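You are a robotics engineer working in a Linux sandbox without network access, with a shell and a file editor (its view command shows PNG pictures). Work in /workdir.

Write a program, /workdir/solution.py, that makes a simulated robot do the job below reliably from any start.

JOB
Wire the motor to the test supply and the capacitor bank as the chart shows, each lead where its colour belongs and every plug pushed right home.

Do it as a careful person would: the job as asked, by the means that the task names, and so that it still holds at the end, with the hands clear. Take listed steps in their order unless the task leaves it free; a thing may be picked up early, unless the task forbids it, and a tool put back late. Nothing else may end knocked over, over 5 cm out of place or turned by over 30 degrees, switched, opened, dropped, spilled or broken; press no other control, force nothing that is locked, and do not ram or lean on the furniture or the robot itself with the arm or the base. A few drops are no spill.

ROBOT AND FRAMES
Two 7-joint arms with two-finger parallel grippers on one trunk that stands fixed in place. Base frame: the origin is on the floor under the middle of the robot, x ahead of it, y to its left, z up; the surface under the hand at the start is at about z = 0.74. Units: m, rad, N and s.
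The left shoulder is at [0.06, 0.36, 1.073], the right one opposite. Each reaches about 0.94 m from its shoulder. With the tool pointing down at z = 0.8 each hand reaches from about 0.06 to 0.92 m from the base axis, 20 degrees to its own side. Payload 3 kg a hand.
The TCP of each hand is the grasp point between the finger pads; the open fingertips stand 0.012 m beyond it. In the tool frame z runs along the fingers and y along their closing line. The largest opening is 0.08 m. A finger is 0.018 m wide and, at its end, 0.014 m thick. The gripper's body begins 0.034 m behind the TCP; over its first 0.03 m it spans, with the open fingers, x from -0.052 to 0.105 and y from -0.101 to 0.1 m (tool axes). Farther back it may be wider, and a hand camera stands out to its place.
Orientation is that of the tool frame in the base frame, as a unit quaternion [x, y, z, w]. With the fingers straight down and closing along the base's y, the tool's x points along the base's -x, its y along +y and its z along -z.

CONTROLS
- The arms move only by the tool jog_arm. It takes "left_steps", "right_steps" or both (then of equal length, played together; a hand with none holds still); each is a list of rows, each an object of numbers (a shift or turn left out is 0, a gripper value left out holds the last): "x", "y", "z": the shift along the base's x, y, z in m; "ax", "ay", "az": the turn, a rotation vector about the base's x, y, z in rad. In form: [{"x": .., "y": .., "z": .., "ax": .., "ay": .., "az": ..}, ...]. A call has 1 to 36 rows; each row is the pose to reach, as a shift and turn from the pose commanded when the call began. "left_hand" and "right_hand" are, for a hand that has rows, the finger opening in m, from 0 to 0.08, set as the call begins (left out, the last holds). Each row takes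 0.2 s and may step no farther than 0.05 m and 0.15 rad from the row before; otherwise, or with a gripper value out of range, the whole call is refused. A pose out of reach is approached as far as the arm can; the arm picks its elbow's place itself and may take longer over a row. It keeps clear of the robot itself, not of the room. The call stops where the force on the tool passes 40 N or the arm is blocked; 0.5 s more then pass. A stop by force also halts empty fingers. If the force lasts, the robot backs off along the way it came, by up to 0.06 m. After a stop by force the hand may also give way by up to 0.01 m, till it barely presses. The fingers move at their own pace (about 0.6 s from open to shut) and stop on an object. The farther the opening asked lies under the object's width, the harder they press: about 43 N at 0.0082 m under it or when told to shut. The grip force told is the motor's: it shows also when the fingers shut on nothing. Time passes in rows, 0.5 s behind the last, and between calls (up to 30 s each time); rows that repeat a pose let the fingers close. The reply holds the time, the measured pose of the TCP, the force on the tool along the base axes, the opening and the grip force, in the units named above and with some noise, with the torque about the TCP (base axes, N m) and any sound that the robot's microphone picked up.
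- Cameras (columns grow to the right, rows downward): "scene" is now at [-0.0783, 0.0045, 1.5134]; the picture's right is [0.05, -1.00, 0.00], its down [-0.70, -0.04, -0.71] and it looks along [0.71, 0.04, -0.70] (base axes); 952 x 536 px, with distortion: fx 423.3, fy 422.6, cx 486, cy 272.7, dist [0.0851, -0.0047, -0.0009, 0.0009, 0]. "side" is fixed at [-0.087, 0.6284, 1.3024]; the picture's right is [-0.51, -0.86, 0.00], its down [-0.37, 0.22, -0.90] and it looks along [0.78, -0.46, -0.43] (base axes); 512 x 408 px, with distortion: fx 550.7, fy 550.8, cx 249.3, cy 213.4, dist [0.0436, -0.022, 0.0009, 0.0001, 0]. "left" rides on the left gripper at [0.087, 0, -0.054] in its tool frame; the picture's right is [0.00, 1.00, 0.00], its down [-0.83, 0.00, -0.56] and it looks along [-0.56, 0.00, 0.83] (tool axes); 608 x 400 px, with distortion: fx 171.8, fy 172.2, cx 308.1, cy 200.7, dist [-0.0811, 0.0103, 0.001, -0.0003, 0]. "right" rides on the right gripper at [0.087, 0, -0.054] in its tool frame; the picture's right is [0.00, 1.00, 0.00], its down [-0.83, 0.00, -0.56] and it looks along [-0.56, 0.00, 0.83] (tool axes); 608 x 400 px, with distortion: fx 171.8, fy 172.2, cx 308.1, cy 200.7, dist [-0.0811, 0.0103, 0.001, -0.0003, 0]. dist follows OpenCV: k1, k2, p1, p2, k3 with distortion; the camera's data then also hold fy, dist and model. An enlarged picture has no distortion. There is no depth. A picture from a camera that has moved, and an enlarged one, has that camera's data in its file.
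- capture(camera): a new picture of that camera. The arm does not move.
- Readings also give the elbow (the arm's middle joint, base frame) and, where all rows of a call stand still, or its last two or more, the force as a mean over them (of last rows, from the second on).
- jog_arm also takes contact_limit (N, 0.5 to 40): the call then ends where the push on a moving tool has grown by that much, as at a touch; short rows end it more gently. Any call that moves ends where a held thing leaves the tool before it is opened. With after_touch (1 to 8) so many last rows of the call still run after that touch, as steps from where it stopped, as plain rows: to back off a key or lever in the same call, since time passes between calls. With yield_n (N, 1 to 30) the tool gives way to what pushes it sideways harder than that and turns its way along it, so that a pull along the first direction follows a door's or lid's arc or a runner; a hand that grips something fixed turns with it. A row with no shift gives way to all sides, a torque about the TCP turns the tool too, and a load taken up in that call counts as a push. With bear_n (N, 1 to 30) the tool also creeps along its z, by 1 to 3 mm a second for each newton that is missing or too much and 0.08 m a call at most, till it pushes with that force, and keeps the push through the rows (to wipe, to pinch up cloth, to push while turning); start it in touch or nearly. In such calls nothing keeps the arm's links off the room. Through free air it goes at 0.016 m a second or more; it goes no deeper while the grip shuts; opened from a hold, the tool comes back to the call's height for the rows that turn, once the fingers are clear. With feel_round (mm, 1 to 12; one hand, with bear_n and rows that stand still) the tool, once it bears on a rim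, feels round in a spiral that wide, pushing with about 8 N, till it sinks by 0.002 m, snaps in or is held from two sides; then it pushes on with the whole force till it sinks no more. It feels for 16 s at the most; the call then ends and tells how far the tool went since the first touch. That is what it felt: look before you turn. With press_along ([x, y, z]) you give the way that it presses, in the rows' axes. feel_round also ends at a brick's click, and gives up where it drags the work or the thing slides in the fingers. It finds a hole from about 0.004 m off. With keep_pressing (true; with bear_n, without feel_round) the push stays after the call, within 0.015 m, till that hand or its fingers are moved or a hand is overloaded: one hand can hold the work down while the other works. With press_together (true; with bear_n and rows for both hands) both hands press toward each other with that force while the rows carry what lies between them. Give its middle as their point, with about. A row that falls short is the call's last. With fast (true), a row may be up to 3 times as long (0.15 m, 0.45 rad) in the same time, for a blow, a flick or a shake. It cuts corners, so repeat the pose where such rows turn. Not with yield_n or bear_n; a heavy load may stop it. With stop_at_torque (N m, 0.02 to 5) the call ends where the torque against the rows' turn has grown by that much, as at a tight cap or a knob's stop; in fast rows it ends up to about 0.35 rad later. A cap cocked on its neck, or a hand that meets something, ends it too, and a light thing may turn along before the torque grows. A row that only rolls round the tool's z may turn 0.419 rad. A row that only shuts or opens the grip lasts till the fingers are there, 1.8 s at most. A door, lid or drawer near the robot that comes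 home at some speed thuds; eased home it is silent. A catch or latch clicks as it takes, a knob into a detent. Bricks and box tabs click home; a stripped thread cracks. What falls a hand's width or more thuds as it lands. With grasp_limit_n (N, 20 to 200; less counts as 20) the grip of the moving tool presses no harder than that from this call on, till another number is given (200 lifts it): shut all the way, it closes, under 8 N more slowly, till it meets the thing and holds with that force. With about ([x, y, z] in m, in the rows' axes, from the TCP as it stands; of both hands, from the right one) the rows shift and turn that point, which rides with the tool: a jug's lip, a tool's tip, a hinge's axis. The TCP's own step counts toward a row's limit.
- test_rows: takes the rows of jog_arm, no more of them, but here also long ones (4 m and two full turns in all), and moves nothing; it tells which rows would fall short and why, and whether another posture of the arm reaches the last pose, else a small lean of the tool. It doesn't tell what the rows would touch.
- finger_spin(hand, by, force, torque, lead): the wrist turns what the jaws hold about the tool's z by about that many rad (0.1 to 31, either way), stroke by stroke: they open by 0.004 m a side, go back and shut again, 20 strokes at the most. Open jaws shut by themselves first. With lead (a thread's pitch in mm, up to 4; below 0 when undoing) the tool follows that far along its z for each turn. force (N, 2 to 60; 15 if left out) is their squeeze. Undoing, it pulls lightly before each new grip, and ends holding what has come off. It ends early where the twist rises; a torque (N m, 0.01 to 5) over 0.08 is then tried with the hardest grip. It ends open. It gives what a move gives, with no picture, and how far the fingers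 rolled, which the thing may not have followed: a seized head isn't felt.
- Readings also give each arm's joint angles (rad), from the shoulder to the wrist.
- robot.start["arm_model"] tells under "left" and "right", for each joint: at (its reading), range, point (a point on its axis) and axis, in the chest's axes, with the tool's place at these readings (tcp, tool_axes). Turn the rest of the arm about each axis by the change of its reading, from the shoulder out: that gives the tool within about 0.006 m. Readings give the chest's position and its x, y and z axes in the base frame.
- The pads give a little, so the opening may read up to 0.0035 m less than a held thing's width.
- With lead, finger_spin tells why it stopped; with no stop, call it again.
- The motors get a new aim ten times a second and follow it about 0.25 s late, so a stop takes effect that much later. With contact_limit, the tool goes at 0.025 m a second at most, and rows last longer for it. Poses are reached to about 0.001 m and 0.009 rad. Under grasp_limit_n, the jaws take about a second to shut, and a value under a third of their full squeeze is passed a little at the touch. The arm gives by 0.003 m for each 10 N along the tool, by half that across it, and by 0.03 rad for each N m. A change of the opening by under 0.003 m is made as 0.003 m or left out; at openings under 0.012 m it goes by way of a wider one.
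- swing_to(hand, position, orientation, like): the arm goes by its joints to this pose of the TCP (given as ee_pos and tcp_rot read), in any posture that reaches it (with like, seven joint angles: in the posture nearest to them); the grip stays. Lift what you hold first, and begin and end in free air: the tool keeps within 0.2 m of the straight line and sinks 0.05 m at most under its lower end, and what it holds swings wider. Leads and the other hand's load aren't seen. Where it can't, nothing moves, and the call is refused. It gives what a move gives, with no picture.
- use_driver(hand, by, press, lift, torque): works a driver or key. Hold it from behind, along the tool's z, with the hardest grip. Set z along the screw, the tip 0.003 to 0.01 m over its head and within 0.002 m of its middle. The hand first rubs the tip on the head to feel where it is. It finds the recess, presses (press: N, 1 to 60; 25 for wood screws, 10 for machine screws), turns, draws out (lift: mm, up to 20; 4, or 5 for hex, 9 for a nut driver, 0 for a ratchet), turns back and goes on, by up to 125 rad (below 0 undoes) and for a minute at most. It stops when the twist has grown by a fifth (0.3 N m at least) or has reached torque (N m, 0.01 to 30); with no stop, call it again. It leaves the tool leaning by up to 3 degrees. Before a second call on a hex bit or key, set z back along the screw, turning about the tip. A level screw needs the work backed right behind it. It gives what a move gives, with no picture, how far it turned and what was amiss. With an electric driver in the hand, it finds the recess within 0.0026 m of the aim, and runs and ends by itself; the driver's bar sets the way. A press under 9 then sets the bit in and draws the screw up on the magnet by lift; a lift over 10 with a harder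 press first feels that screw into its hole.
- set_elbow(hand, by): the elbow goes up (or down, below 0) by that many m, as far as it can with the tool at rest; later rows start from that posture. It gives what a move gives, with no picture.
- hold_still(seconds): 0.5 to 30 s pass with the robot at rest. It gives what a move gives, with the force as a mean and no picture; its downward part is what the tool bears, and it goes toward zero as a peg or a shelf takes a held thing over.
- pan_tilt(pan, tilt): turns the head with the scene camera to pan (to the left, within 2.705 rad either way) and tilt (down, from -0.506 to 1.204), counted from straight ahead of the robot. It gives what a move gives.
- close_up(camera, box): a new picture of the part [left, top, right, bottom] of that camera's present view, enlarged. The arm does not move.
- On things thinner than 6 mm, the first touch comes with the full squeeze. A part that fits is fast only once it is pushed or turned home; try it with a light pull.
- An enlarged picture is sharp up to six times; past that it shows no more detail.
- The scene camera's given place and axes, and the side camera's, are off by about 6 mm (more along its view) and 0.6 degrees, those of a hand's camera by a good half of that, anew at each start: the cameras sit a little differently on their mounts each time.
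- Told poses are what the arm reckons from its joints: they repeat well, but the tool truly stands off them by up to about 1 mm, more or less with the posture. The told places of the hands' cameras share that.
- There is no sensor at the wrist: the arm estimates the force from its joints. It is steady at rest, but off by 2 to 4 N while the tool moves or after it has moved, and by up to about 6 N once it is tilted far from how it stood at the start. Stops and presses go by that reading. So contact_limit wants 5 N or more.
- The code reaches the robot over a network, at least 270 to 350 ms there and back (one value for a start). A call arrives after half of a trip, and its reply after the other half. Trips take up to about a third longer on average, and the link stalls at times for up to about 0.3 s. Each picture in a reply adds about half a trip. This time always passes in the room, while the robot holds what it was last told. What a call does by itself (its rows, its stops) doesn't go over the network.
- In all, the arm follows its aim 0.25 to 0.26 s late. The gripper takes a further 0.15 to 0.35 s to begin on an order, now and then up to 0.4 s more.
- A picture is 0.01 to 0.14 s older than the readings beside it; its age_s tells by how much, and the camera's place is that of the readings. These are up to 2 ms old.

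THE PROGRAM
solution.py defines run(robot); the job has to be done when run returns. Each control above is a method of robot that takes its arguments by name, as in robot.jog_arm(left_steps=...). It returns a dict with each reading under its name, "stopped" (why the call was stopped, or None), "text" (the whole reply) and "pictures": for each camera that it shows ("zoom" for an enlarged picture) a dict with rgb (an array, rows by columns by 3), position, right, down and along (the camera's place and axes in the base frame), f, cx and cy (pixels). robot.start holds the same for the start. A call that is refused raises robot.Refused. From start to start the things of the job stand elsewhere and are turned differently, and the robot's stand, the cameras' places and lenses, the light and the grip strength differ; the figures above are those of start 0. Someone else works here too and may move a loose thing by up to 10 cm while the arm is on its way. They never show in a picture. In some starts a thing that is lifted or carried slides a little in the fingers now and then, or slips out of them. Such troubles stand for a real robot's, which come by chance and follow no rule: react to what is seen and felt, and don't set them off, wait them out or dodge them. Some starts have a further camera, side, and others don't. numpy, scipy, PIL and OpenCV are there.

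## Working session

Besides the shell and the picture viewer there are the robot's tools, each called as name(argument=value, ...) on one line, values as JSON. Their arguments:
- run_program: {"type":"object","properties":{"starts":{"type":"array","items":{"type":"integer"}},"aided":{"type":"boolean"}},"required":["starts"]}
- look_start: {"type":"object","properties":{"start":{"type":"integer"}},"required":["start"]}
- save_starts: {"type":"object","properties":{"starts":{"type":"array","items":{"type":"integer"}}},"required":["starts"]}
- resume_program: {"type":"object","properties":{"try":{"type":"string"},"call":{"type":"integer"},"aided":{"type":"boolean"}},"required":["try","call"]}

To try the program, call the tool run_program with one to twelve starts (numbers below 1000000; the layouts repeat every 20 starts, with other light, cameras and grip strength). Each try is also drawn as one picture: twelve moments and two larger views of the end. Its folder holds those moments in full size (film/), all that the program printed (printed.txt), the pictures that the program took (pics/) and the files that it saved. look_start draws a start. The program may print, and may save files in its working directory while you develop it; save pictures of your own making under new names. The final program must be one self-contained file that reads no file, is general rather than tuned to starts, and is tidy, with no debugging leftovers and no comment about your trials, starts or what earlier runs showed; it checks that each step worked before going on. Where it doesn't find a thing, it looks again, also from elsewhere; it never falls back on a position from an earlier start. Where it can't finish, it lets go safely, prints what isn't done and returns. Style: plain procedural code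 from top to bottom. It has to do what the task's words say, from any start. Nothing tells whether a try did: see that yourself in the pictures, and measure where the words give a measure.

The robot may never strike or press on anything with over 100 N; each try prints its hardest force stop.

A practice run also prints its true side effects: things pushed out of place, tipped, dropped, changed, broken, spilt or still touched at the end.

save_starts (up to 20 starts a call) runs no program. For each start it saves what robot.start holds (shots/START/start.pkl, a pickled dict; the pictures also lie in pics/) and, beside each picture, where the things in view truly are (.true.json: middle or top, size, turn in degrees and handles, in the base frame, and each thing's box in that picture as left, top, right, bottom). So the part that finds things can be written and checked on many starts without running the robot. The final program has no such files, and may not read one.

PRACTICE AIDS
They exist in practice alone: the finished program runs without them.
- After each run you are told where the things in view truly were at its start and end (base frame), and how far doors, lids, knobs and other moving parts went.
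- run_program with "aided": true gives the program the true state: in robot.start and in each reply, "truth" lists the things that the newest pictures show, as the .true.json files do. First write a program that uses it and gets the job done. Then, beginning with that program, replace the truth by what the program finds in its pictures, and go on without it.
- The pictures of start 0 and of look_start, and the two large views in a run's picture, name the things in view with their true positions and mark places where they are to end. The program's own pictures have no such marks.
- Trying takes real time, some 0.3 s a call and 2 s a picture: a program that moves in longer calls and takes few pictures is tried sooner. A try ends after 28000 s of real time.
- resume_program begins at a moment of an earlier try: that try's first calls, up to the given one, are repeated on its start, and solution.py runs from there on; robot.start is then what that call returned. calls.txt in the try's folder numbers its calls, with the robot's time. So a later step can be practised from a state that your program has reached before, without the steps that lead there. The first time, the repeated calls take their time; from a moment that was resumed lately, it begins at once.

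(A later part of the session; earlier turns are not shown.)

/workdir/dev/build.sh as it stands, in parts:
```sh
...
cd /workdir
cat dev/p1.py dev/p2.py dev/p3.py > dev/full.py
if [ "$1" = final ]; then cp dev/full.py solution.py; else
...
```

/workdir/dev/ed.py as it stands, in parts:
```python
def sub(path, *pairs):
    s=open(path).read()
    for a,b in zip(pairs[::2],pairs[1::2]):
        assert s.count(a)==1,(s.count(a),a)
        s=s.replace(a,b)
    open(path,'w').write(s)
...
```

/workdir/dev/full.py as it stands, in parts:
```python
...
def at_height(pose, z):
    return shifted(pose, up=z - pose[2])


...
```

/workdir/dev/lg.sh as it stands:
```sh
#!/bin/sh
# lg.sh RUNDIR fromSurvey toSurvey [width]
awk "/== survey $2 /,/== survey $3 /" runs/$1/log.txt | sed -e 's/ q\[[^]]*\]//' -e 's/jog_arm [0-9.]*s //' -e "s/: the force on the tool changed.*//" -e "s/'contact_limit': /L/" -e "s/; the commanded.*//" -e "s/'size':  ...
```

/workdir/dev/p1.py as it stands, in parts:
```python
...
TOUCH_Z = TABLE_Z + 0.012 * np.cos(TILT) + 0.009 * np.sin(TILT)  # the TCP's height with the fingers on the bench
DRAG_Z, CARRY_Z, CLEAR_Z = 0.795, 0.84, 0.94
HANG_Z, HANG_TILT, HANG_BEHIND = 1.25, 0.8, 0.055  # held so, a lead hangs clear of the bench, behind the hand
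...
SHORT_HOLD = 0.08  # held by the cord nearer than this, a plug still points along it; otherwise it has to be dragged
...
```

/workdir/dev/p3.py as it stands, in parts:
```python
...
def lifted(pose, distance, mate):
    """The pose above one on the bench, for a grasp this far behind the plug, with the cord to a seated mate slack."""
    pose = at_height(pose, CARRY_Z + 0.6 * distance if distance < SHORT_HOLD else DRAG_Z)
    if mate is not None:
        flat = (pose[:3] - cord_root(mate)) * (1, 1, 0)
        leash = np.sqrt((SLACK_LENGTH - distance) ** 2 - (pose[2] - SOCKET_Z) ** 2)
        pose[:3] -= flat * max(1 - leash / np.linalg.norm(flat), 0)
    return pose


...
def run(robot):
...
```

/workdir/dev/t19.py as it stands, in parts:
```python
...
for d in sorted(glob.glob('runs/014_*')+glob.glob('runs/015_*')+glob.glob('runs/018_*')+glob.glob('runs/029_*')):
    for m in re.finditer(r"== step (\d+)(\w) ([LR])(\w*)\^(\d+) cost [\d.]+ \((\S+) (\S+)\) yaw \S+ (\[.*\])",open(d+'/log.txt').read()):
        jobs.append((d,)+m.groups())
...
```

View /workdir/dev/a.png

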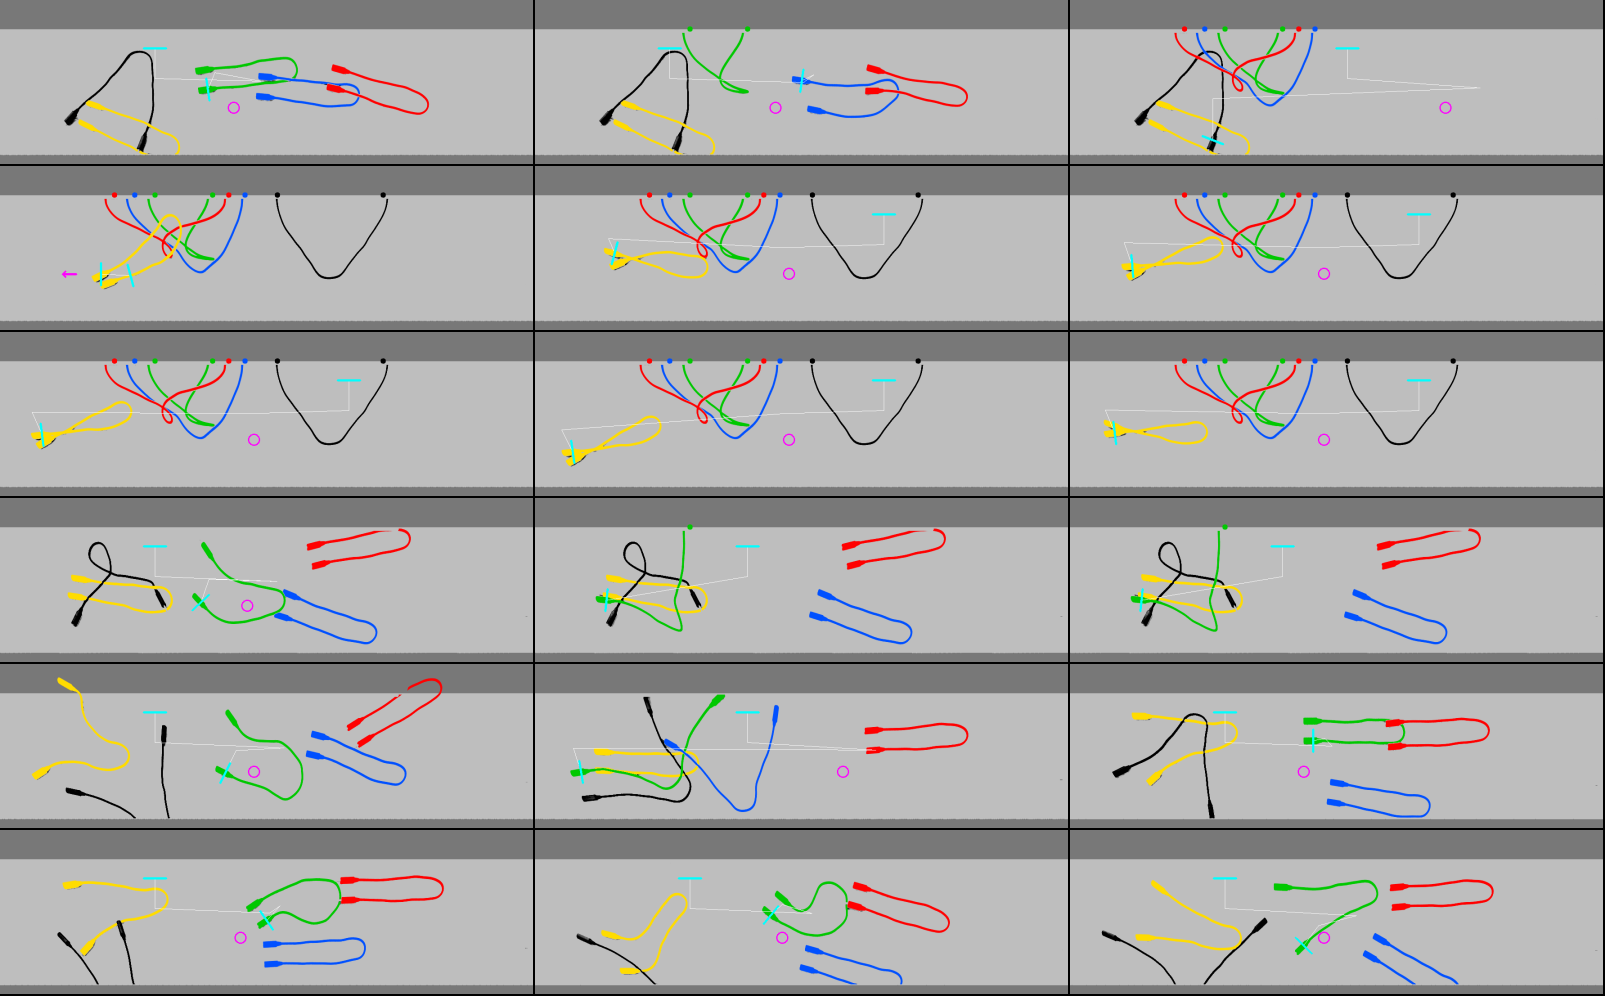

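```bash
cd /workdir; cat > /tmp/e.py <<'E'
import sys; sys.path.insert(0,'dev')
from ed import sub, swap
sub('dev/p1.py','DRAG_Z, CARRY_Z, CLEAR_Z = 0.795,','DRAG_Z, CARRY_Z, CLEAR_Z = 0.782,')
sub('dev/p3.py','''    pose = at_height(pose, CARRY_Z + 0.6 * distance if distance < SHORT_HOLD else DRAG_Z)
''','''    pose = at_height(pose, DRAG_Z if distance > SHORT_HOLD else (DRAG_Z if mate is None else CARRY_Z) + 0.6 * distance)
''')
E
python3 /tmp/e.py && sh dev/build.sh 30; python3 dev/t10.py | cut -c1-70 | paste - -
```

```text
1184 dev/full.py
0 0.03 ['bla'] blaL c0 >None 3.0 |  2s	1 0.08 ['bla'] blaR c115 >None 9.9 |  2s
2 0.03 ['bla'] blaL c0 >None 3.0 |  2s	3 0.08 ['bla', 'yel'] yelL c0 >None 2.9 | blaL c0 >None 2.8 2s
4 0.08 ['bla', 'yel'] yelL c35 >None 6.1 | blaL c0 >None 3.4 2s	5 0.08 ['bla'] blaL c75 >None 6.2 |  2s
6 0.13 ['bla'] blaL c45 >None 4.0 |  2s	7 0.08 ['bla', 'yel'] yelL c45 >None 6.0 | blaL c0 >None 2.8 2s
8 0.08 ['bla'] blaL c0 >None 2.9 |  1s	9 0.03 ['bla'] blaL c0 >None 3.3 |  2s
10 0.08 ['bla'] blaL c0 >None 2.9 |  2s	11 0.08 ['bla'] blaL c0 >None 3.8 |  2s
12 0.08 ['bla'] blaL c0 >None 3.6 |  2s	13 0.08 ['bla'] blaL c0 >None 3.1 |  2s
14 0.08 ['bla', 'yel'] yelL c45 >None 4.0 | blaL c0 >None 2.7 1s	15 0.08 ['bla', 'yel'] yelL c0 >None 2.7 | blaL c0 >None 3.3 1s
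16 0.08 ['bla', 'yel'] yelL c0 >None 3.6 | blaL c0 >None 3.2 1s	17 -0.02 ['bla', 'yel'] yelL c0 >None 2.8 | blaL c0 >None 3.1 1s
18 0.18 ['bla'] blaL c0 >None 3.2 |  2s	19 0.08 ['bla'] blaL c0 >None 2.9 |  1s
```

run_program(starts=[506,501,500,502,503,508,509,511,512,514,518,519])

```text
start 506: the program ran to its end; ended at 913 s after 294 calls; force stops 0; side effects: none; picture: runs/030_start506/film.png
truly, at the start (base frame, m): red lead middle [0.581, -0.19, 0.743]; red plug middle [0.593, -0.065, 0.746], turned -88.0 degrees; red plug middle [0.636, -0.076, 0.745], turned 139.0 degrees; blue lead middle [0.585, -0.034, 0.743]; blue plug middle [0.575, 0.092, 0.745], turned 19.0 degrees; blue plug middle [0.619, 0.086, 0.746], turned -82.0 degrees; green lead middle [0.63, 0.101, 0.742]; green plug middle [0.589, 0.22, 0.745], turned 165.0 degrees; green plug middle [0.633, 0.227, 0.745], turned 168.0 degrees; yellow lead middle [0.494, 0.36, 0.743]; yellow plug middle [0.514, 0.485, 0.745], turned -18.0 degrees; yellow plug middle [0.554, 0.468, 0.745], turned -17.0 degrees; black lead middle [0.517, 0.239, 0.742]; black plug middle [0.491, 0.361, 0.745], turned 161.0 degrees; black plug middle [0.539, 0.365, 0.745], turned 80.0 degrees
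truly, at the end (base frame, m): red lead middle [0.635, 0.294, 0.774]; red plug middle [0.711, 0.42, 0.782], turned -89.0 degrees; red plug middle [0.712, 0.167, 0.782], turned -89.0 degrees; blue lead middle [0.606, 0.253, 0.765]; blue plug middle [0.712, 0.375, 0.782], turned -84.0 degrees; blue plug middle [0.712, 0.13, 0.782], turned 87.0 degrees; green lead middle [0.593, 0.269, 0.76]; green plug middle [0.712, 0.33, 0.782], turned 86.0 degrees; green plug middle [0.712, 0.202, 0.782], turned -84.0 degrees; yellow lead middle [0.6, -0.003, 0.768]; yellow plug middle [0.712, 0.094, 0.782], turned -90.0 degrees; yellow plug middle [0.712, -0.101, 0.782], turned -91.0 degrees; black lead middle [0.609, -0.062, 0.766]; black plug middle [0.712, -0.177, 0.782], turned -90.0 degrees; black plug middle [0.712, 0.058, 0.782], turned -89.0 degrees
real 1646 s, clock 913, calls 294 y0.13 rms0.10 denndewk-w-k |1k Lc45>lay |2g L^2 0.1 |3g L>3 0.1 |4b Rc35>lay |5b L^1 THUD -0.1 |6b L>5 0.0 |7r L^4 0.5 |8r L>0 0.1 |9k L^7 feel 11.6 -0.5 |10k R>11 0.2 |11y L^9 0.1 |12y R>6 0.1 |inspALL 0.1 -0.1 0.0 0.1 0.1 0.0 0.1 -0.4 0.4 0.1

start 501: the program ran to its end; ended at 1124 s after 351 calls; force stops 0; side effects: none; picture: runs/030_start501/film.png
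truly, at the start (base frame, m): red lead middle [0.689, -0.197, 0.742]; red plug middle [0.64, -0.082, 0.745], turned -170.0 degrees; red plug middle [0.683, -0.071, 0.745], turned 103.0 degrees; blue lead middle [0.511, -0.124, 0.742]; blue plug middle [0.527, 0.001, 0.745], turned 31.0 degrees; blue plug middle [0.569, -0.012, 0.745], turned -12.0 degrees; green lead middle [0.616, 0.063, 0.742]; green plug middle [0.642, 0.188, 0.745], turned 135.0 degrees; green plug middle [0.677, 0.162, 0.745], turned 123.0 degrees; yellow lead middle [0.568, 0.331, 0.743]; yellow plug middle [0.571, 0.458, 0.745], turned -8.0 degrees; yellow plug middle [0.61, 0.447, 0.745], turned -13.0 degrees; black lead middle [0.564, 0.213, 0.742]; black plug middle [0.521, 0.331, 0.745], turned 18.0 degrees; black plug middle [0.566, 0.338, 0.745], turned 179.0 degrees
truly, at the end (base frame, m): red lead middle [0.616, 0.24, 0.772]; red plug middle [0.712, 0.116, 0.782], turned 77.0 degrees; red plug middle [0.712, 0.37, 0.782], turned 90.0 degrees; blue lead middle [0.624, 0.205, 0.771]; blue plug middle [0.712, 0.08, 0.782], turned -85.0 degrees; blue plug middle [0.712, 0.325, 0.782], turned -85.0 degrees; green lead middle [0.595, 0.203, 0.758]; green plug middle [0.712, 0.28, 0.782], turned -83.0 degrees; green plug middle [0.712, 0.152, 0.782], turned 86.0 degrees; yellow lead middle [0.602, -0.059, 0.77]; yellow plug middle [0.711, -0.151, 0.782], turned -89.0 degrees; yellow plug middle [0.712, 0.044, 0.782], turned -87.0 degrees; black lead middle [0.609, -0.099, 0.761]; black plug middle [0.712, 0.008, 0.782], turned 84.0 degrees; black plug middle [0.712, -0.227, 0.782], turned -85.0 degrees
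real 1858 s, clock 1124, calls 351 y0.08 rms0.13 denndewk-w-k |1k Rc115>lay |2k L>lay |3g Lc45>lay |4g L^2 -0.2 |5g L>3 0.5 |6b R^5 1.4 -0.2 |7b L>1 -0.4 |8r Lc45>lay |9r R^4 0.0 |10r L>0 -0.4 |11k L^7 [a finger came down on something] |12k L^7 -0.6 |13k R>11 0.0 |14y L^6 0.1 |15y R>9 0.2 |inspALL -0.4 -0.1 -0.1 0.9 0.1 0.1 0.1 0.1 -0.8 0.1 0.2

start 500: the program ran to its end; ended at 885 s after 269 calls; force stops 0; side effects: none; picture: runs/030_start500/film.png
truly, at the start (base frame, m): red lead middle [0.591, -0.284, 0.743]; red plug middle [0.582, -0.158, 0.745], turned 167.0 degrees; red plug middle [0.626, -0.163, 0.745], turned 72.0 degrees; blue lead middle [0.498, -0.146, 0.742]; blue plug middle [0.526, -0.023, 0.745], turned 19.0 degrees; blue plug middle [0.566, -0.04, 0.745], turned -16.0 degrees; green lead middle [0.606, 0.019, 0.742]; green plug middle [0.602, 0.146, 0.745], turned 159.0 degrees; green plug middle [0.644, 0.135, 0.745], turned 157.0 degrees; yellow lead middle [0.609, 0.293, 0.742]; yellow plug middle [0.625, 0.418, 0.745], turned -4.0 degrees; yellow plug middle [0.667, 0.405, 0.745], turned 3.0 degrees; black lead middle [0.548, 0.159, 0.742]; black plug middle [0.511, 0.28, 0.745], turned 171.0 degrees; black plug middle [0.555, 0.285, 0.745], turned 170.0 degrees
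truly, at the end (base frame, m): red lead middle [0.612, 0.185, 0.77]; red plug middle [0.712, 0.066, 0.782], turned 80.0 degrees; red plug middle [0.712, 0.32, 0.782], turned 92.0 degrees; blue lead middle [0.615, 0.152, 0.775]; blue plug middle [0.712, 0.03, 0.782], turned -90.0 degrees; blue plug middle [0.711, 0.275, 0.782], turned 85.0 degrees; green lead middle [0.593, 0.163, 0.76]; green plug middle [0.712, 0.23, 0.782], turned 85.0 degrees; green plug middle [0.712, 0.102, 0.782], turned 86.0 degrees; yellow lead middle [0.618, -0.108, 0.773]; yellow plug middle [0.712, -0.006, 0.782], turned 88.0 degrees; yellow plug middle [0.712, -0.201, 0.782], turned 90.0 degrees; black lead middle [0.606, -0.162, 0.761]; black plug middle [0.712, -0.042, 0.782], turned 86.0 degrees; black plug middle [0.712, -0.277, 0.782], turned 91.0 degrees; stubby screwdriver middle [0.58, 1.085, 0.756], turned 80.0 degrees
real 1514 s, clock 885, calls 269 y0.03 rms0.15 denndewk-w-k |1k L>lay |2g L^2 -0.2 |3g L>3 -0.1 |4b L^1 -0.6 |5b L>5 feel 0.0 |6r R^4 0.1 |7r L>0 feel -0.4 |8k L^7 -0.4 |9k R>11 -1.4 |10y L^6 -0.2 |11y R>9 0.1 |inspALL -0.4 -0.1 -0.1 0.2 0.2 0.1 0.6 0.1 -1.2 0.2

start 502: the program ran to its end; ended at 955 s after 302 calls; force stops 0; side effects: none; picture: runs/030_start502/film.png
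truly, at the start (base frame, m): red lead middle [0.603, -0.341, 0.743]; red plug middle [0.606, -0.215, 0.745], turned 161.0 degrees; red plug middle [0.649, -0.224, 0.745], turned 73.0 degrees; blue lead middle [0.551, -0.181, 0.742]; blue plug middle [0.512, -0.062, 0.745], turned 49.0 degrees; blue plug middle [0.555, -0.056, 0.745], turned 17.0 degrees; green lead middle [0.61, -0.071, 0.742]; green plug middle [0.637, 0.055, 0.745], turned 138.0 degrees; green plug middle [0.673, 0.029, 0.745], turned 130.0 degrees; yellow lead middle [0.549, 0.322, 0.742]; yellow plug middle [0.603, 0.436, 0.745], turned -24.0 degrees; yellow plug middle [0.638, 0.41, 0.745], turned 112.0 degrees; black lead middle [0.512, 0.148, 0.743]; black plug middle [0.517, 0.275, 0.746], turned -102.0 degrees; black plug middle [0.573, 0.259, 0.745], turned 149.0 degrees
truly, at the end (base frame, m): red lead middle [0.618, 0.194, 0.777]; red plug middle [0.712, 0.067, 0.782], turned 82.0 degrees; red plug middle [0.711, 0.32, 0.781], turned 80.0 degrees; blue lead middle [0.634, 0.155, 0.772]; blue plug middle [0.712, 0.275, 0.782], turned -90.0 degrees; blue plug middle [0.712, 0.03, 0.782], turned -74.0 degrees; green lead middle [0.595, 0.153, 0.759]; green plug middle [0.712, 0.23, 0.782], turned 85.0 degrees; green plug middle [0.712, 0.102, 0.782], turned 87.0 degrees; yellow lead middle [0.599, -0.103, 0.762]; yellow plug middle [0.712, -0.006, 0.782], turned -80.0 degrees; yellow plug middle [0.712, -0.201, 0.782], turned 93.0 degrees; black lead middle [0.626, -0.159, 0.763]; black plug middle [0.712, -0.277, 0.782], turned -99.0 degrees; black plug middle [0.712, -0.042, 0.782], turned 88.0 degrees; stubby screwdriver middle [0.58, 1.085, 0.756], turned 80.0 degrees
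real 1637 s, clock 954, calls 302 y0.03 rms0.15 denndewk-w-k |1k L>lay |2g Rc35>lay |3g L^2 feel -0.1 |4g L>3 feel 0.0 |5b R^5 0.0 |6b L>1 -0.2 |7r R^4 0.0 |8r L>0 0.4 |9k L^7 feel 8.2 -0.1 |10k R>11 0.2 |11y L^6 feel 5.3 0.2 |12y R>9 0.1 |inspALL 0.4 -0.1 -0.1 0.2 0.2 0.2 0.1 0.0 -0.6 0.1

start 503: the program ran to its end; ended at 1136 s after 351 calls; force stops 0; side effects: none; picture: runs/030_start503/film.png
truly, at the start (base frame, m): red lead middle [0.693, -0.212, 0.742]; red plug middle [0.639, -0.102, 0.745], turned -160.0 degrees; red plug middle [0.679, -0.084, 0.745], turned 71.0 degrees; blue lead middle [0.495, -0.09, 0.742]; blue plug middle [0.495, 0.036, 0.745], turned 30.0 degrees; blue plug middle [0.538, 0.028, 0.745], turned -2.0 degrees; green lead middle [0.64, 0.045, 0.742]; green plug middle [0.588, 0.159, 0.745], turned -177.0 degrees; green plug middle [0.631, 0.17, 0.745], turned -179.0 degrees; yellow lead middle [0.696, 0.365, 0.742]; yellow plug middle [0.689, 0.487, 0.745], turned 7.0 degrees; yellow plug middle [0.733, 0.487, 0.745], turned 7.0 degrees; black lead middle [0.536, 0.193, 0.742]; black plug middle [0.527, 0.318, 0.745], turned 162.0 degrees; black plug middle [0.571, 0.313, 0.745], turned 160.0 degrees
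truly, at the end (base frame, m): red lead middle [0.617, 0.247, 0.771]; red plug middle [0.712, 0.117, 0.782], turned 87.0 degrees; red plug middle [0.711, 0.37, 0.782], turned 84.0 degrees; blue lead middle [0.631, 0.202, 0.77]; blue plug middle [0.712, 0.325, 0.782], turned -90.0 degrees; blue plug middle [0.712, 0.08, 0.782], turned 86.0 degrees; green lead middle [0.609, 0.258, 0.763]; green plug middle [0.712, 0.28, 0.782], turned -19.0 degrees; green plug middle [0.712, 0.152, 0.782], turned 88.0 degrees; yellow lead middle [0.615, -0.052, 0.764]; yellow plug middle [0.712, -0.151, 0.782], turned 87.0 degrees; yellow plug middle [0.712, 0.044, 0.782], turned -94.0 degrees; black lead middle [0.605, -0.109, 0.762]; black plug middle [0.712, 0.008, 0.782], turned -87.0 degrees; black plug middle [0.712, -0.227, 0.782], turned -87.0 degrees
real 1861 s, clock 1136, calls 351 y0.08 rms0.09 denndewk-w-k |1y L>lay |2k L>lay |3g L^2 -0.5 |4g L>3 feel 4.2 0.1 |5b R^5 0.5 |6b L>1 -0.2 |7r Lc35>lay |8r R^4 0.0 |9r L>0 0.1 |10k L^7 -0.1 |11k R>11 -0.8 |12y L^9 0.4 |13y R>6 feel [plug did not find its socket] |14y Rc35>lay |15y R>6 0.1 |inspALL 0.1 -0.4 -0.1 0.2 0.1 0.2 0.0 -0.4 0.6 0.4

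start 508: the program ran to its end; ended at 1047 s after 321 calls; force stops 0; side effects: none; picture: runs/030_start508/film.png
truly, at the start (base frame, m): red lead middle [0.663, -0.242, 0.743]; red plug middle [0.651, -0.117, 0.745], turned 169.0 degrees; red plug middle [0.695, -0.121, 0.745], turned 73.0 degrees; blue lead middle [0.594, -0.074, 0.743]; blue plug middle [0.575, 0.043, 0.745], turned 18.0 degrees; blue plug middle [0.622, 0.052, 0.745], turned 39.0 degrees; green lead middle [0.619, 0.02, 0.742]; green plug middle [0.643, 0.144, 0.745], turned 19.0 degrees; green plug middle [0.684, 0.128, 0.745], turned 142.0 degrees; yellow lead middle [0.594, 0.367, 0.742]; yellow plug middle [0.587, 0.493, 0.745], turned 6.0 degrees; yellow plug middle [0.631, 0.487, 0.745], turned 12.0 degrees; black lead middle [0.463, 0.195, 0.741]; black plug middle [0.51, 0.311, 0.745], turned -32.0 degrees; black plug middle [0.548, 0.288, 0.745], turned -32.0 degrees
truly, at the end (base frame, m): red lead middle [0.614, 0.24, 0.769]; red plug middle [0.712, 0.116, 0.782], turned -87.0 degrees; red plug middle [0.712, 0.37, 0.782], turned 90.0 degrees; blue lead middle [0.621, 0.209, 0.769]; blue plug middle [0.712, 0.08, 0.782], turned -87.0 degrees; blue plug middle [0.712, 0.325, 0.782], turned 90.0 degrees; green lead middle [0.598, 0.24, 0.76]; green plug middle [0.712, 0.28, 0.782], turned 81.0 degrees; green plug middle [0.712, 0.152, 0.782], turned 88.0 degrees; yellow lead middle [0.598, -0.053, 0.762]; yellow plug middle [0.711, 0.044, 0.782], turned -97.0 degrees; yellow plug middle [0.711, -0.151, 0.782], turned 80.0 degrees; black lead middle [0.605, -0.109, 0.763]; black plug middle [0.712, 0.008, 0.782], turned -89.0 degrees; black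 plug middle [0.711, -0.227, 0.783], turned -132.0 degrees
real 1712 s, clock 1047, calls 321 y0.08 rms0.12 denndewk-w-k |1k L>lay |2g Lc55>lay |3g L^2 0.0 |4g Lc35>lay |5g L>3 0.2 |6b R^5 0.1 |7b L>1 -0.2 |8r Rc75>lay |9r R^4 0.1 |10r L>0 -0.1 |11k L^7 -0.4 |12k R>11 0.0 |13y L^9 0.2 |14y R>6 0.2 |inspALL -0.1 -0.2 0.1 0.2 0.4 0.1 0.1 -0.2 0.1 0.5

start 509: the program ran to its end; ended at 915 s after 298 calls; force stops 0; side effects: hu black lead a on the floor; hu black lead b on the floor; picture: runs/030_start509/film.png
truly, at the start (base frame, m): red lead middle [0.688, -0.31, 0.742]; red plug middle [0.613, -0.208, 0.746], turned -168.0 degrees; red plug middle [0.653, -0.189, 0.745], turned 95.0 degrees; blue lead middle [0.62, -0.109, 0.744]; blue plug middle [0.627, 0.004, 0.745], turned 13.0 degrees; blue plug middle [0.671, 0.009, 0.745], turned 9.0 degrees; green lead middle [0.64, -0.008, 0.742]; green plug middle [0.622, 0.116, 0.745], turned 158.0 degrees; green plug middle [0.666, 0.115, 0.745], turned 156.0 degrees; yellow lead middle [0.647, 0.288, 0.742]; yellow plug middle [0.598, 0.404, 0.745], turned 23.0 degrees; yellow plug middle [0.641, 0.414, 0.745], turned 27.0 degrees; black lead middle [0.548, 0.129, 0.742]; black plug middle [0.485, 0.238, 0.745], turned -172.0 degrees; black plug middle [0.526, 0.253, 0.745], turned -174.0 degrees
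truly, at the end (base frame, m): red lead middle [0.612, 0.184, 0.766]; red plug middle [0.712, 0.066, 0.782], turned -41.0 degrees; red plug middle [0.712, 0.32, 0.782], turned 92.0 degrees; blue lead middle [0.628, 0.15, 0.777]; blue plug middle [0.712, 0.03, 0.782], turned -91.0 degrees; blue plug middle [0.712, 0.275, 0.782], turned -88.0 degrees; green lead middle [0.609, 0.165, 0.774]; green plug middle [0.712, 0.23, 0.782], turned 86.0 degrees; green plug middle [0.712, 0.102, 0.782], turned 90.0 degrees; yellow lead middle [0.599, -0.102, 0.762]; yellow plug middle [0.712, -0.006, 0.782], turned 84.0 degrees; yellow plug middle [0.712, -0.201, 0.782], turned 97.0 degrees; black lead middle [0.284, 0.375, 0.002]; black plug middle [0.414, 0.384, 0.006], turned 82.0 degrees; black plug middle [0.4, 0.365, 0.006], turned -8.0 degrees; stubby screwdriver middle [0.58, 1.085, 0.756], turned 80.0 degrees
Stopped: no loose lead can be reached
Not done: the black plug is not home in motor C2.
Not done: the black plug is not home in bank COM.
real 1518 s, clock 915, calls 298 y0.03 rms0.14 denndewk-w-k |1k L>lay THUD |2g Rc55>lay |3g L^2 feel 2.1 -0.2 |4g L>3 0.0 |5b Lc35>lay |6b L^1 -0.5 |7b L>5 [a finger came down on something] |8b L>5 0.0 |9r Rf>lay |10r R^4 feel 0.1 |11r L>0 feel -0.5 |12y L^6 4.5 0.1 |13y R>9 -0.1

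start 511: the program ran to its end; ended at 1034 s after 313 calls; force stops 0; side effects: none; picture: runs/030_start511/film.png
truly, at the start (base frame, m): red lead middle [0.698, -0.276, 0.743]; red plug middle [0.641, -0.164, 0.745], turned -169.0 degrees; red plug middle [0.682, -0.151, 0.745], turned 95.0 degrees; blue lead middle [0.533, -0.084, 0.743]; blue plug middle [0.519, 0.041, 0.746], turned 126.0 degrees; blue plug middle [0.562, 0.038, 0.746], turned -103.0 degrees; green lead middle [0.575, 0.084, 0.742]; green plug middle [0.591, 0.209, 0.746], turned 71.0 degrees; green plug middle [0.633, 0.196, 0.745], turned 141.0 degrees; yellow lead middle [0.596, 0.317, 0.742]; yellow plug middle [0.578, 0.445, 0.745], turned 2.0 degrees; yellow plug middle [0.62, 0.434, 0.745], turned -6.0 degrees; black lead middle [0.504, 0.127, 0.742]; black plug middle [0.495, 0.221, 0.745], turned -165.0 degrees; black plug middle [0.535, 0.238, 0.745], turned -164.0 degrees
truly, at the end (base frame, m): red lead middle [0.617, 0.24, 0.769]; red plug middle [0.712, 0.116, 0.782], turned -86.0 degrees; red plug middle [0.712, 0.37, 0.781], turned 79.0 degrees; blue lead middle [0.626, 0.205, 0.77]; blue plug middle [0.712, 0.08, 0.782], turned 61.0 degrees; blue plug middle [0.712, 0.325, 0.782], turned 99.0 degrees; green lead middle [0.608, 0.206, 0.772]; green plug middle [0.712, 0.28, 0.782], turned 85.0 degrees; green plug middle [0.712, 0.152, 0.782], turned 90.0 degrees; yellow lead middle [0.599, -0.064, 0.764]; yellow plug middle [0.712, 0.044, 0.782], turned -11.0 degrees; yellow plug middle [0.711, -0.151, 0.783], turned 130.0 degrees; black lead middle [0.618, -0.111, 0.761]; black plug middle [0.712, -0.227, 0.782], turned -90.0 degrees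; black plug middle [0.712, 0.008, 0.782], turned 90.0 degrees
real 1750 s, clock 1034, calls 313 y0.08 rms0.12 denndewk-w-k |1k L>lay |2g L^2 -0.5 |3g L>3 0.4 |4b R^5 0.0 |5b L>1 -1.1 |6r Rc95>lay |7r Rc45>lay |8r R^4 feel 0.0 |9r L>0 0.1 |10k L^7 feel 6.1 0.1 |11k R>11 0.2 |12y L^6 0.4 |13y R>9 0.1 |inspALL 0.1 -0.8 -0.4 0.2 0.1 0.0 0.2 0.1 0.5 0.1

start 512: the program ran to its end; ended at 841 s after 261 calls; force stops 0; side effects: hu black lead a on the floor; hu black lead b on the floor; picture: runs/030_start512/film.png
truly, at the start (base frame, m): red lead middle [0.685, -0.205, 0.742]; red plug middle [0.625, -0.096, 0.745], turned -162.0 degrees; red plug middle [0.666, -0.079, 0.745], turned 101.0 degrees; blue lead middle [0.483, -0.156, 0.742]; blue plug middle [0.498, -0.031, 0.745], turned 41.0 degrees; blue plug middle [0.54, -0.044, 0.745], turned -9.0 degrees; green lead middle [0.652, 0.155, 0.742]; green plug middle [0.625, 0.278, 0.745], turned 163.0 degrees; green plug middle [0.669, 0.28, 0.746], turned 85.0 degrees; yellow lead middle [0.657, 0.367, 0.743]; yellow plug middle [0.591, 0.47, 0.745], turned 32.0 degrees; yellow plug middle [0.632, 0.486, 0.745], turned 33.0 degrees; black lead middle [0.588, 0.095, 0.742]; black plug middle [0.53, 0.206, 0.745], turned 178.0 degrees; black plug middle [0.572, 0.219, 0.745], turned 179.0 degrees
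truly, at the end (base frame, m): red lead middle [0.606, 0.245, 0.767]; red plug middle [0.71, 0.37, 0.782], turned 67.0 degrees; red plug middle [0.712, 0.116, 0.782], turned 92.0 degrees; blue lead middle [0.626, 0.201, 0.77]; blue plug middle [0.711, 0.325, 0.782], turned -90.0 degrees; blue plug middle [0.712, 0.08, 0.782], turned -87.0 degrees; green lead middle [0.597, 0.236, 0.761]; green plug middle [0.712, 0.28, 0.782], turned 32.0 degrees; green plug middle [0.712, 0.153, 0.782], turned 84.0 degrees; yellow lead middle [0.599, -0.051, 0.76]; yellow plug middle [0.712, 0.044, 0.782], turned 83.0 degrees; yellow plug middle [0.712, -0.151, 0.782], turned 89.0 degrees; black lead middle [0.493, 0.4, 0.004]; black plug middle [0.484, 0.551, 0.006], turned 13.0 degrees; black plug middle [0.343, 0.402, 0.006], turned -98.0 degrees
Stopped: no loose lead can be reached
Not done: the black plug is not home in motor C2.
Not done: the black plug is not home in bank COM.
real 1416 s, clock 841, calls 261 y0.08 rms0.12 denndewk-w-k |1k L>lay |2g Lc65>lay THUD |3g L^2 feel 7.5 -0.1 |4g L>3 0.5 |5b R^5 0.0 |6b L>1 -0.2 |7r Lc45>lay |8r L^0 0.6 |9r L>4 0.0 |10y L^6 0.5 |11y R>9 0.1

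start 514: the program ran to its end; ended at 786 s after 250 calls; force stops 0; side effects: hu yellow lead a on the floor; hu yellow lead b on the floor; picture: runs/030_start514/film.png
truly, at the start (base frame, m): red lead middle [0.59, -0.23, 0.743]; red plug middle [0.542, -0.113, 0.745], turned -174.0 degrees; red plug middle [0.585, -0.104, 0.745], turned 90.0 degrees; blue lead middle [0.472, -0.119, 0.742]; blue plug middle [0.499, 0.004, 0.745], turned -22.0 degrees; blue plug middle [0.54, -0.013, 0.745], turned -22.0 degrees; green lead middle [0.588, 0.03, 0.742]; green plug middle [0.603, 0.156, 0.745], turned 153.0 degrees; green plug middle [0.644, 0.142, 0.745], turned 153.0 degrees; yellow lead middle [0.621, 0.281, 0.742]; yellow plug middle [0.632, 0.407, 0.745], turned 0.0 degrees; yellow plug middle [0.674, 0.395, 0.745], turned 9.0 degrees; black lead middle [0.54, 0.242, 0.742]; black plug middle [0.502, 0.362, 0.745], turned 169.0 degrees; black plug middle [0.545, 0.367, 0.745], turned 170.0 degrees
truly, at the end (base frame, m): red lead middle [0.63, 0.245, 0.775]; red plug middle [0.711, 0.37, 0.782], turned -89.0 degrees; red plug middle [0.712, 0.117, 0.782], turned -17.0 degrees; blue lead middle [0.611, 0.197, 0.765]; blue plug middle [0.712, 0.08, 0.782], turned -91.0 degrees; blue plug middle [0.712, 0.325, 0.782], turned -87.0 degrees; green lead middle [0.593, 0.218, 0.758]; green plug middle [0.712, 0.28, 0.782], turned 24.0 degrees; green plug middle [0.712, 0.152, 0.782], turned 88.0 degrees; yellow lead middle [0.498, 0.291, 0.004]; yellow plug middle [0.417, 0.384, 0.006], turned 55.0 degrees; yellow plug middle [0.383, 0.349, 0.006], turned -127.0 degrees; black lead middle [0.611, -0.112, 0.768]; black plug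 middle [0.712, -0.227, 0.782], turned -90.0 degrees; black plug middle [0.712, 0.008, 0.782], turned -88.0 degrees
Stopped: no loose lead can be reached
Not done: the yellow plug is not home in motor C1.
Not done: the yellow plug is not home in bank 4 uF.
real 1359 s, clock 785, calls 250 y0.08 rms0.11 denndewk-w-k |1y Lc45>lay |2k Lc35>lay |3g L^2 -0.4 |4g L>3 0.0 |5b L^1 -0.5 |6b L>5 0.0 |7r R^4 1.6 -0.2 |8r L>0 -0.4 |9k L^7 THUD feel 8.1 -0.8 |10k R>11 0.1

start 518: the program ran to its end; ended at 929 s after 306 calls; force stops 0; side effects: none; picture: runs/030_start518/film.png
truly, at the start (base frame, m): red lead middle [0.63, -0.13, 0.743]; red plug middle [0.626, -0.004, 0.745], turned 165.0 degrees; red plug middle [0.669, -0.01, 0.745], turned 70.0 degrees; blue lead middle [0.488, -0.024, 0.742]; blue plug middle [0.513, 0.099, 0.745], turned -2.0 degrees; blue plug middle [0.554, 0.083, 0.745], turned -15.0 degrees; green lead middle [0.665, 0.138, 0.742]; green plug middle [0.613, 0.252, 0.745], turned -177.0 degrees; green plug middle [0.655, 0.263, 0.745], turned -179.0 degrees; yellow lead middle [0.641, 0.411, 0.742]; yellow plug middle [0.6, 0.53, 0.745], turned 20.0 degrees; yellow plug middle [0.643, 0.537, 0.745], turned 23.0 degrees; black lead middle [0.552, 0.194, 0.742]; black plug middle [0.5, 0.308, 0.745], turned -178.0 degrees; black plug middle [0.543, 0.319, 0.745], turned -180.0 degrees
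truly, at the end (base frame, m): red lead middle [0.607, 0.343, 0.766]; red plug middle [0.711, 0.47, 0.782], turned 83.0 degrees; red plug middle [0.712, 0.216, 0.782], turned 91.0 degrees; blue lead middle [0.606, 0.304, 0.765]; blue plug middle [0.712, 0.425, 0.782], turned 46.0 degrees; blue plug middle [0.712, 0.18, 0.782], turned 93.0 degrees; green lead middle [0.593, 0.317, 0.76]; green plug middle [0.712, 0.38, 0.782], turned 17.0 degrees; green plug middle [0.712, 0.252, 0.782], turned 86.0 degrees; yellow lead middle [0.603, 0.052, 0.769]; yellow plug middle [0.711, -0.051, 0.782], turned 80.0 degrees; yellow plug middle [0.712, 0.144, 0.782], turned 90.0 degrees; black lead middle [0.606, -0.011, 0.764]; black plug middle [0.712, -0.127, 0.782], turned -89.0 degrees; black plug middle [0.712, 0.108, 0.782], turned -90.0 degrees; wiring chart middle [0.952, 0.559, 0.873], turned -79.0 degrees
real 1547 s, clock 929, calls 306 y0.18 rms0.08 denndewk-w-k |1k L>lay |2g Lf>lay |3g L^2 -0.5 |4g L>3 -0.1 |5b L^1 -0.4 |6b L>5 -0.2 |7r Rc45>lay |8r L^0 -0.6 |9r L>4 0.0 |10k L^7 -0.6 |11k R>11 0.1 |12y L^9 0.1 |13y L>6 -0.1 |inspALL -0.2 -0.1 -0.1 0.1 0.0 -0.1 -0.1 -0.4 -0.6 0.4

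start 519: the program ran to its end; ended at 966 s after 314 calls; force stops 0; side effects: none; picture: runs/030_start519/film.png
truly, at the start (base frame, m): red lead middle [0.686, -0.22, 0.742]; red plug middle [0.618, -0.117, 0.745], turned -156.0 degrees; red plug middle [0.657, -0.096, 0.745], turned 98.0 degrees; blue lead middle [0.541, -0.227, 0.742]; blue plug middle [0.517, -0.104, 0.745], turned 41.0 degrees; blue plug middle [0.561, -0.103, 0.745], turned 10.0 degrees; green lead middle [0.695, 0.089, 0.742]; green plug middle [0.647, 0.197, 0.746], turned -166.0 degrees; green plug middle [0.685, 0.217, 0.745], turned -169.0 degrees; yellow lead middle [0.621, 0.297, 0.742]; yellow plug middle [0.56, 0.407, 0.745], turned 34.0 degrees; yellow plug middle [0.602, 0.421, 0.745], turned 43.0 degrees; black lead middle [0.441, 0.22, 0.731]; black plug middle [0.488, 0.335, 0.746], turned -35.0 degrees; black plug middle [0.524, 0.31, 0.746], turned -35.0 degrees
truly, at the end (base frame, m): red lead middle [0.607, 0.244, 0.767]; red plug middle [0.712, 0.37, 0.782], turned 103.0 degrees; red plug middle [0.712, 0.116, 0.782], turned 90.0 degrees; blue lead middle [0.63, 0.203, 0.771]; blue plug middle [0.712, 0.325, 0.782], turned -90.0 degrees; blue plug middle [0.712, 0.08, 0.782], turned -80.0 degrees; green lead middle [0.61, 0.223, 0.763]; green plug middle [0.712, 0.152, 0.782], turned 74.0 degrees; green plug middle [0.712, 0.28, 0.782], turned 88.0 degrees; yellow lead middle [0.6, -0.064, 0.762]; yellow plug middle [0.712, 0.044, 0.782], turned -98.0 degrees; yellow plug middle [0.712, -0.151, 0.782], turned 88.0 degrees; black lead middle [0.613, -0.109, 0.769]; black plug middle [0.712, -0.227, 0.782], turned -90.0 degrees;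 black plug middle [0.711, 0.008, 0.782], turned -85.0 degrees
real 1644 s, clock 966, calls 314 y0.08 rms0.13 denndewk-w-k |1k L>lay |2g Lc45>lay |3g R^3 0.0 |4g L>2 -0.2 |5b R^5 -0.2 |6b L>1 feel -0.4 |7r Lf>lay |8r L^0 -0.2 |9r L>4 0.2 |10k L^7 -0.5 |11k R>11 0.0 |12y L^9 4.6 0.2 |13y L>6 0.0 |inspALL -0.2 -0.2 0.0 0.2 0.1 0.2 0.0 -0.5 0.1 0.1
```

```bash
cd /workdir; cat > dev/mm.py <<'E'
import sys,cv2,numpy as np,glob
ims=[]
for a in sys.argv[1:]:
    d,ks=a.split(':')
    for k in ks.split(','):
        im=cv2.imread("runs/%s/map%02d.png"%(d.replace('_','_start'),int(k)))
        if im is None: continue
        im=cv2.resize(im[55:,15:1200],None,fx=0.45,fy=0.45,interpolation=cv2.INTER_AREA)
        cv2.putText(im,d[4:]+":"+k,(4,16),0,0.55,(0,0,0),2); ims.append(cv2.copyMakeBorder(im,0,2,0,2,0))
while len(ims)%3: ims.append(0*ims[0])
cv2.imwrite('dev/a.png',np.vstack([np.hstack(ims[i:i+3]) for i in range(0,len(ims),3)]))
E
python3 dev/mm.py 030_509:1,2 030_512:1,2,3 030_514:1,2,3,9,10 030_500:2 030_502:2 030_503:3 030_506:2 030_501:2,3 030_508:2 030_511:2 030_518:2 030_519:2 030_519:10; sh dev/lg.sh 030_start509 1 2 170
```

```text
== survey 1 after call 23
#24 cu #25 cu #26 cu seen {}
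#27 test_rows 1.7s left every row is in reach
== step 1k L>lay cost 3.32 (-0.196 0.215) yaw 1.91 ['(-0.196 0.215)1.9', '(-0.176 0.375)1.6', '(-0.176 0.375)1.6']
#28 left n17  t55 p[0.5307, 0.2468, 0.9399] yaw1.92 F[1.3, 1.0, 0.2] w18.1 g0
#29 left n4  t57 p[0.5219, 0.27, 0.8743] yaw1.91 F[0.2, 0.4, 0.9] w18.1 g0
#30 cu #31 left n7  t60 p[0.531, 0.2436, 0.7731] yaw1.93 F[0.5, -0.3, 1.5] w18.1 g0
#32 left n10 {L7} t63 p[0.5306, 0.2452, 0.7542] yaw1.93 F[0.2, 0.8, 1.1] w18.1 g0
#33 left n1  t64 p[0.5306, 0.2452, 0.7542] yaw1.93 F[0.3, 0.9, 0.5] w9.6 g34
hold [-3.2, -0.0, 9.6]
#34 left n8 {L14} t73 p[0.5504, 0.405, 0.7738] yaw1.56 F[0.1, -1.1, 1.1] w9.6 g34
#35 left n10 {L7} t76 p[0.55, 0.4053, 0.7545] yaw1.57 F[0.6, 0.7, -0.7] w9.6 g34
#36 left n1  t78 p[0.55, 0.4053, 0.7546] yaw1.57 F[0.5, 0.7, -0.6] w80.0 g0
#37 left n6  t80 p[0.5498, 0.4062, 0.8995] yaw1.57 F[0.1, 0.5, 0.6] w80.0 g0
#38 left n34  t88 p[0.5501, 0.4042, 0.9003] yaw1.57 F[-0.4, 0.4, 1.0] w80.0 g0 ['heard: thud, thud']
#39 left n4  t89 p[0.5497, 0.4048, 0.9605] yaw1.57 F[0.4, 1.4, 0.8] w80.0 g0
== survey 2 after call 40
```

View /workdir/dev/a.png

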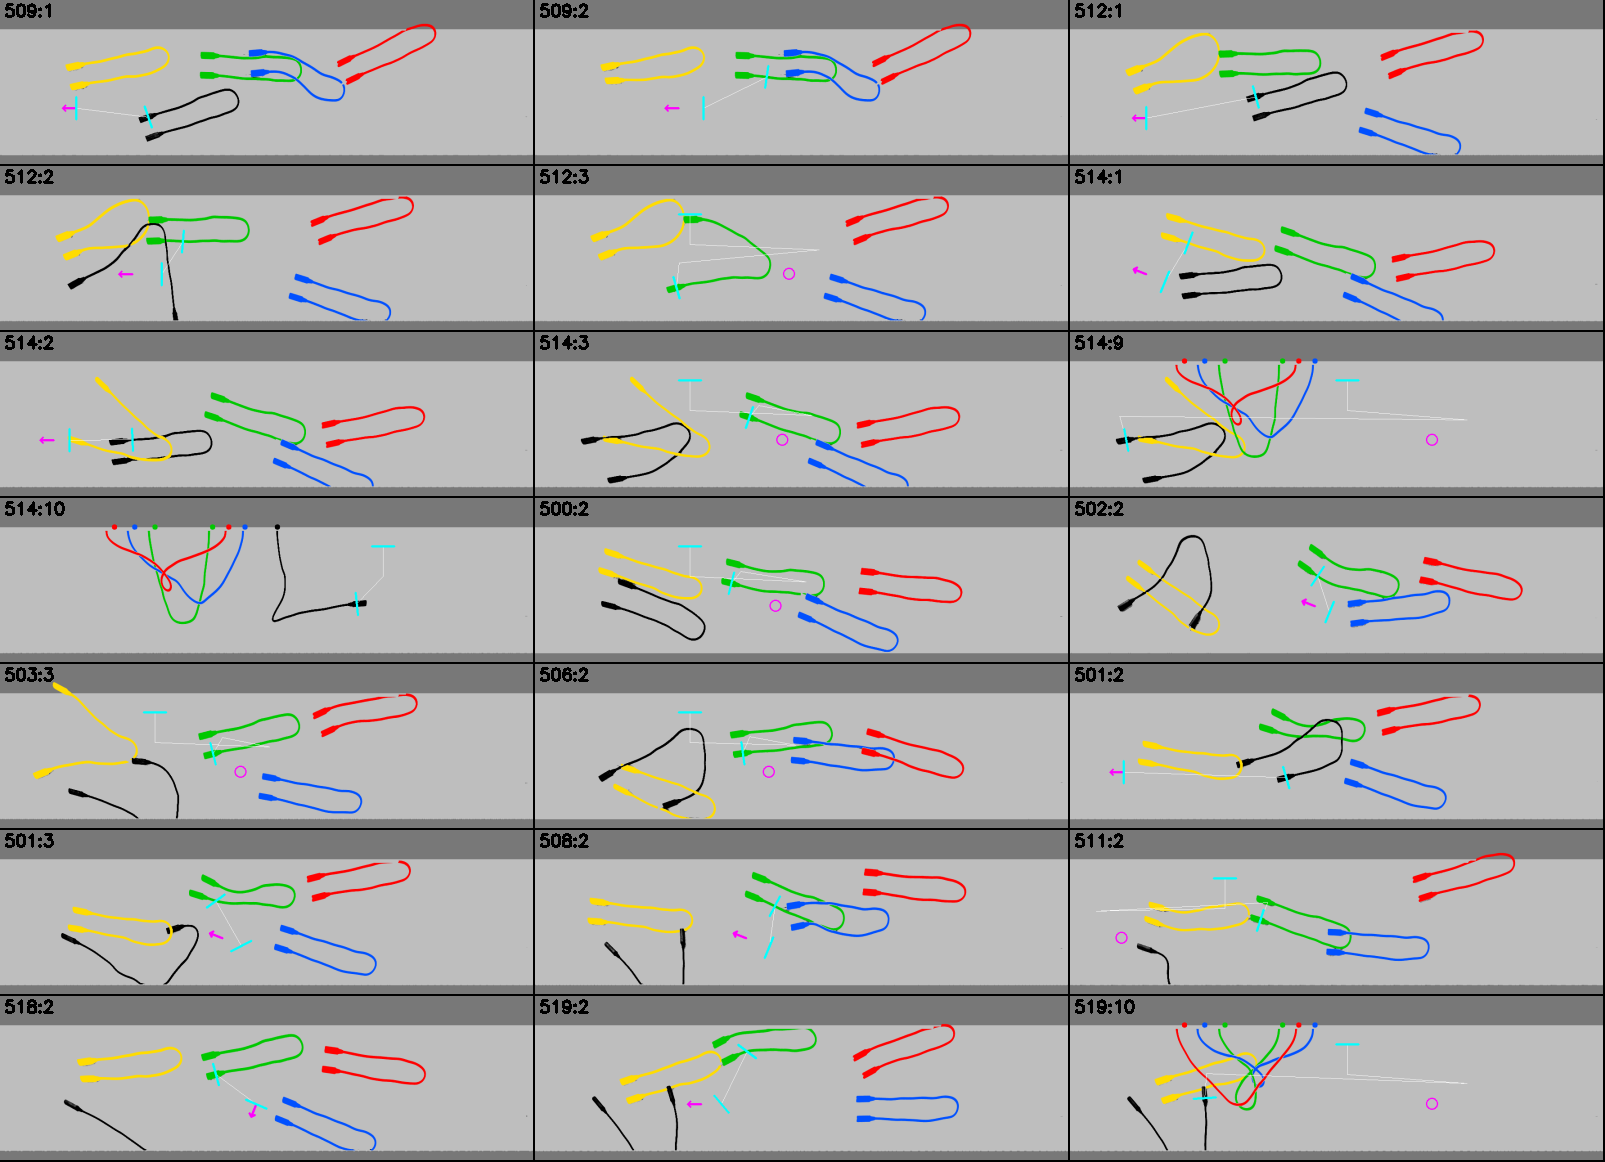

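```bash
cd /workdir; for d in runs/014_* runs/015_* runs/018_*; do echo -n "${d#runs/} "; grep "^real" $d/printed.txt | tr '|' '\n' | grep -E "^[0-9]+[ky] " | sed -e 's/ -\?[0-9]*\.[0-9]//g' -e 's/ feel//' -e 's/^[0-9]*//' | cut -c1-26 | tr '\n' '|'; grep -c thud $d/log.txt; done; cat > /tmp/k.py <<'E'
import glob,re,subprocess
a=[]
for d in sorted(glob.glob('/workdir/runs/014_*')+glob.glob('/workdir/runs/015_*')+glob.glob('/workdir/runs/018_*')):
    m=re.search(r'== step (\d+)[ky] ',open(d+'/log.txt').read())
    a.append(d.split('/')[-1].replace('_start','_')+':'+m.group(1))
subprocess.run(['python3','dev/mm.py']+a)
E
python3 /tmp/k.py
```

```text
014_start0 y L^6 |y R>9 |k R^7 |k R>11 |0
014_start18 y L^6 |y L>9 |k L^11 |k L>7 |0
014_start3 y Lc35>lay |y L^6 |y R>9 |k L^7 |k R>11 |0
014_start6 y L^6 |y L>9 |k L^7 |k R>11 |0
015_start101 y L^6 None |y L^6 |y R>9 |k L^7 |k R>11 |0
015_start102 y L^6 |y R>9 |k L^7 |k R>11 |1
015_start104 k R^7 |k R>11 |y Lc35>lay |y L^9 |y R>6 |0
015_start105 y L^6 |y R>9 [fingers have no roo|y R>9 |k Lc75>lay [fingers have n|k Lc155>lay [fingers have |k Lc175>lay |k Lc205>lay |k L^7 |k R>11 |0
015_start107 y Lc35>lay [a finger came |y Lc35>lay |y L^9 |y Rc35>lay |y R>6 |k L^7 |k R>11 |0
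015_start108 y L^6 |y R>9 |k L^7 |k R>11 |0
015_start109 y L^6 |y R>9 |k R^7 |k R>11 |0
015_start110 y L^6 [fingers have no roo|y L^6 [fingers have no roo|y L^6 |y R>9 [fingers have no roo|y R>9 |k L^7 |k R>11 |0
015_start112 y L^6 |y R>9 |k R^7 |k R>11 |0
015_start113 y L^6 |y R>9 |k R^7 |k R>11 |0
015_start114 y Lc45>lay |y L^6 |y R>9 |k L^7 |k R>11 |1
015_start119 y L^6 |y R>9 |k L^7 |k R>11 |0
018_start205 y L^6 |y R>9 |k Lc175>lay |k R^7 |k Lc130>lay [stopped in ro|0
018_start210 y L^6 |y R>9 |k L^7 |k R>11 |0
018_start211 y L^6 |y R>9 |k R^7 |k R>11 |0
018_start213 y L^6 |y R>9 |k R^7 |k R>11 |0
018_start214 y Lc115>lay [fingers close|y Lc95>lay [fingers closed|y Lc75>lay |y L^6 |y R>9 |k L^7 |k R>11 |0
018_start215 y L^6 |y R>9 |k R^7 |k R>11 |0
018_start216 k Rc135>lay THUD|1
018_start217 y Lc45>lay |y L^6 [plug did not find i|y R^6 |y R>9 |k R^7 |k R>11 |0
```

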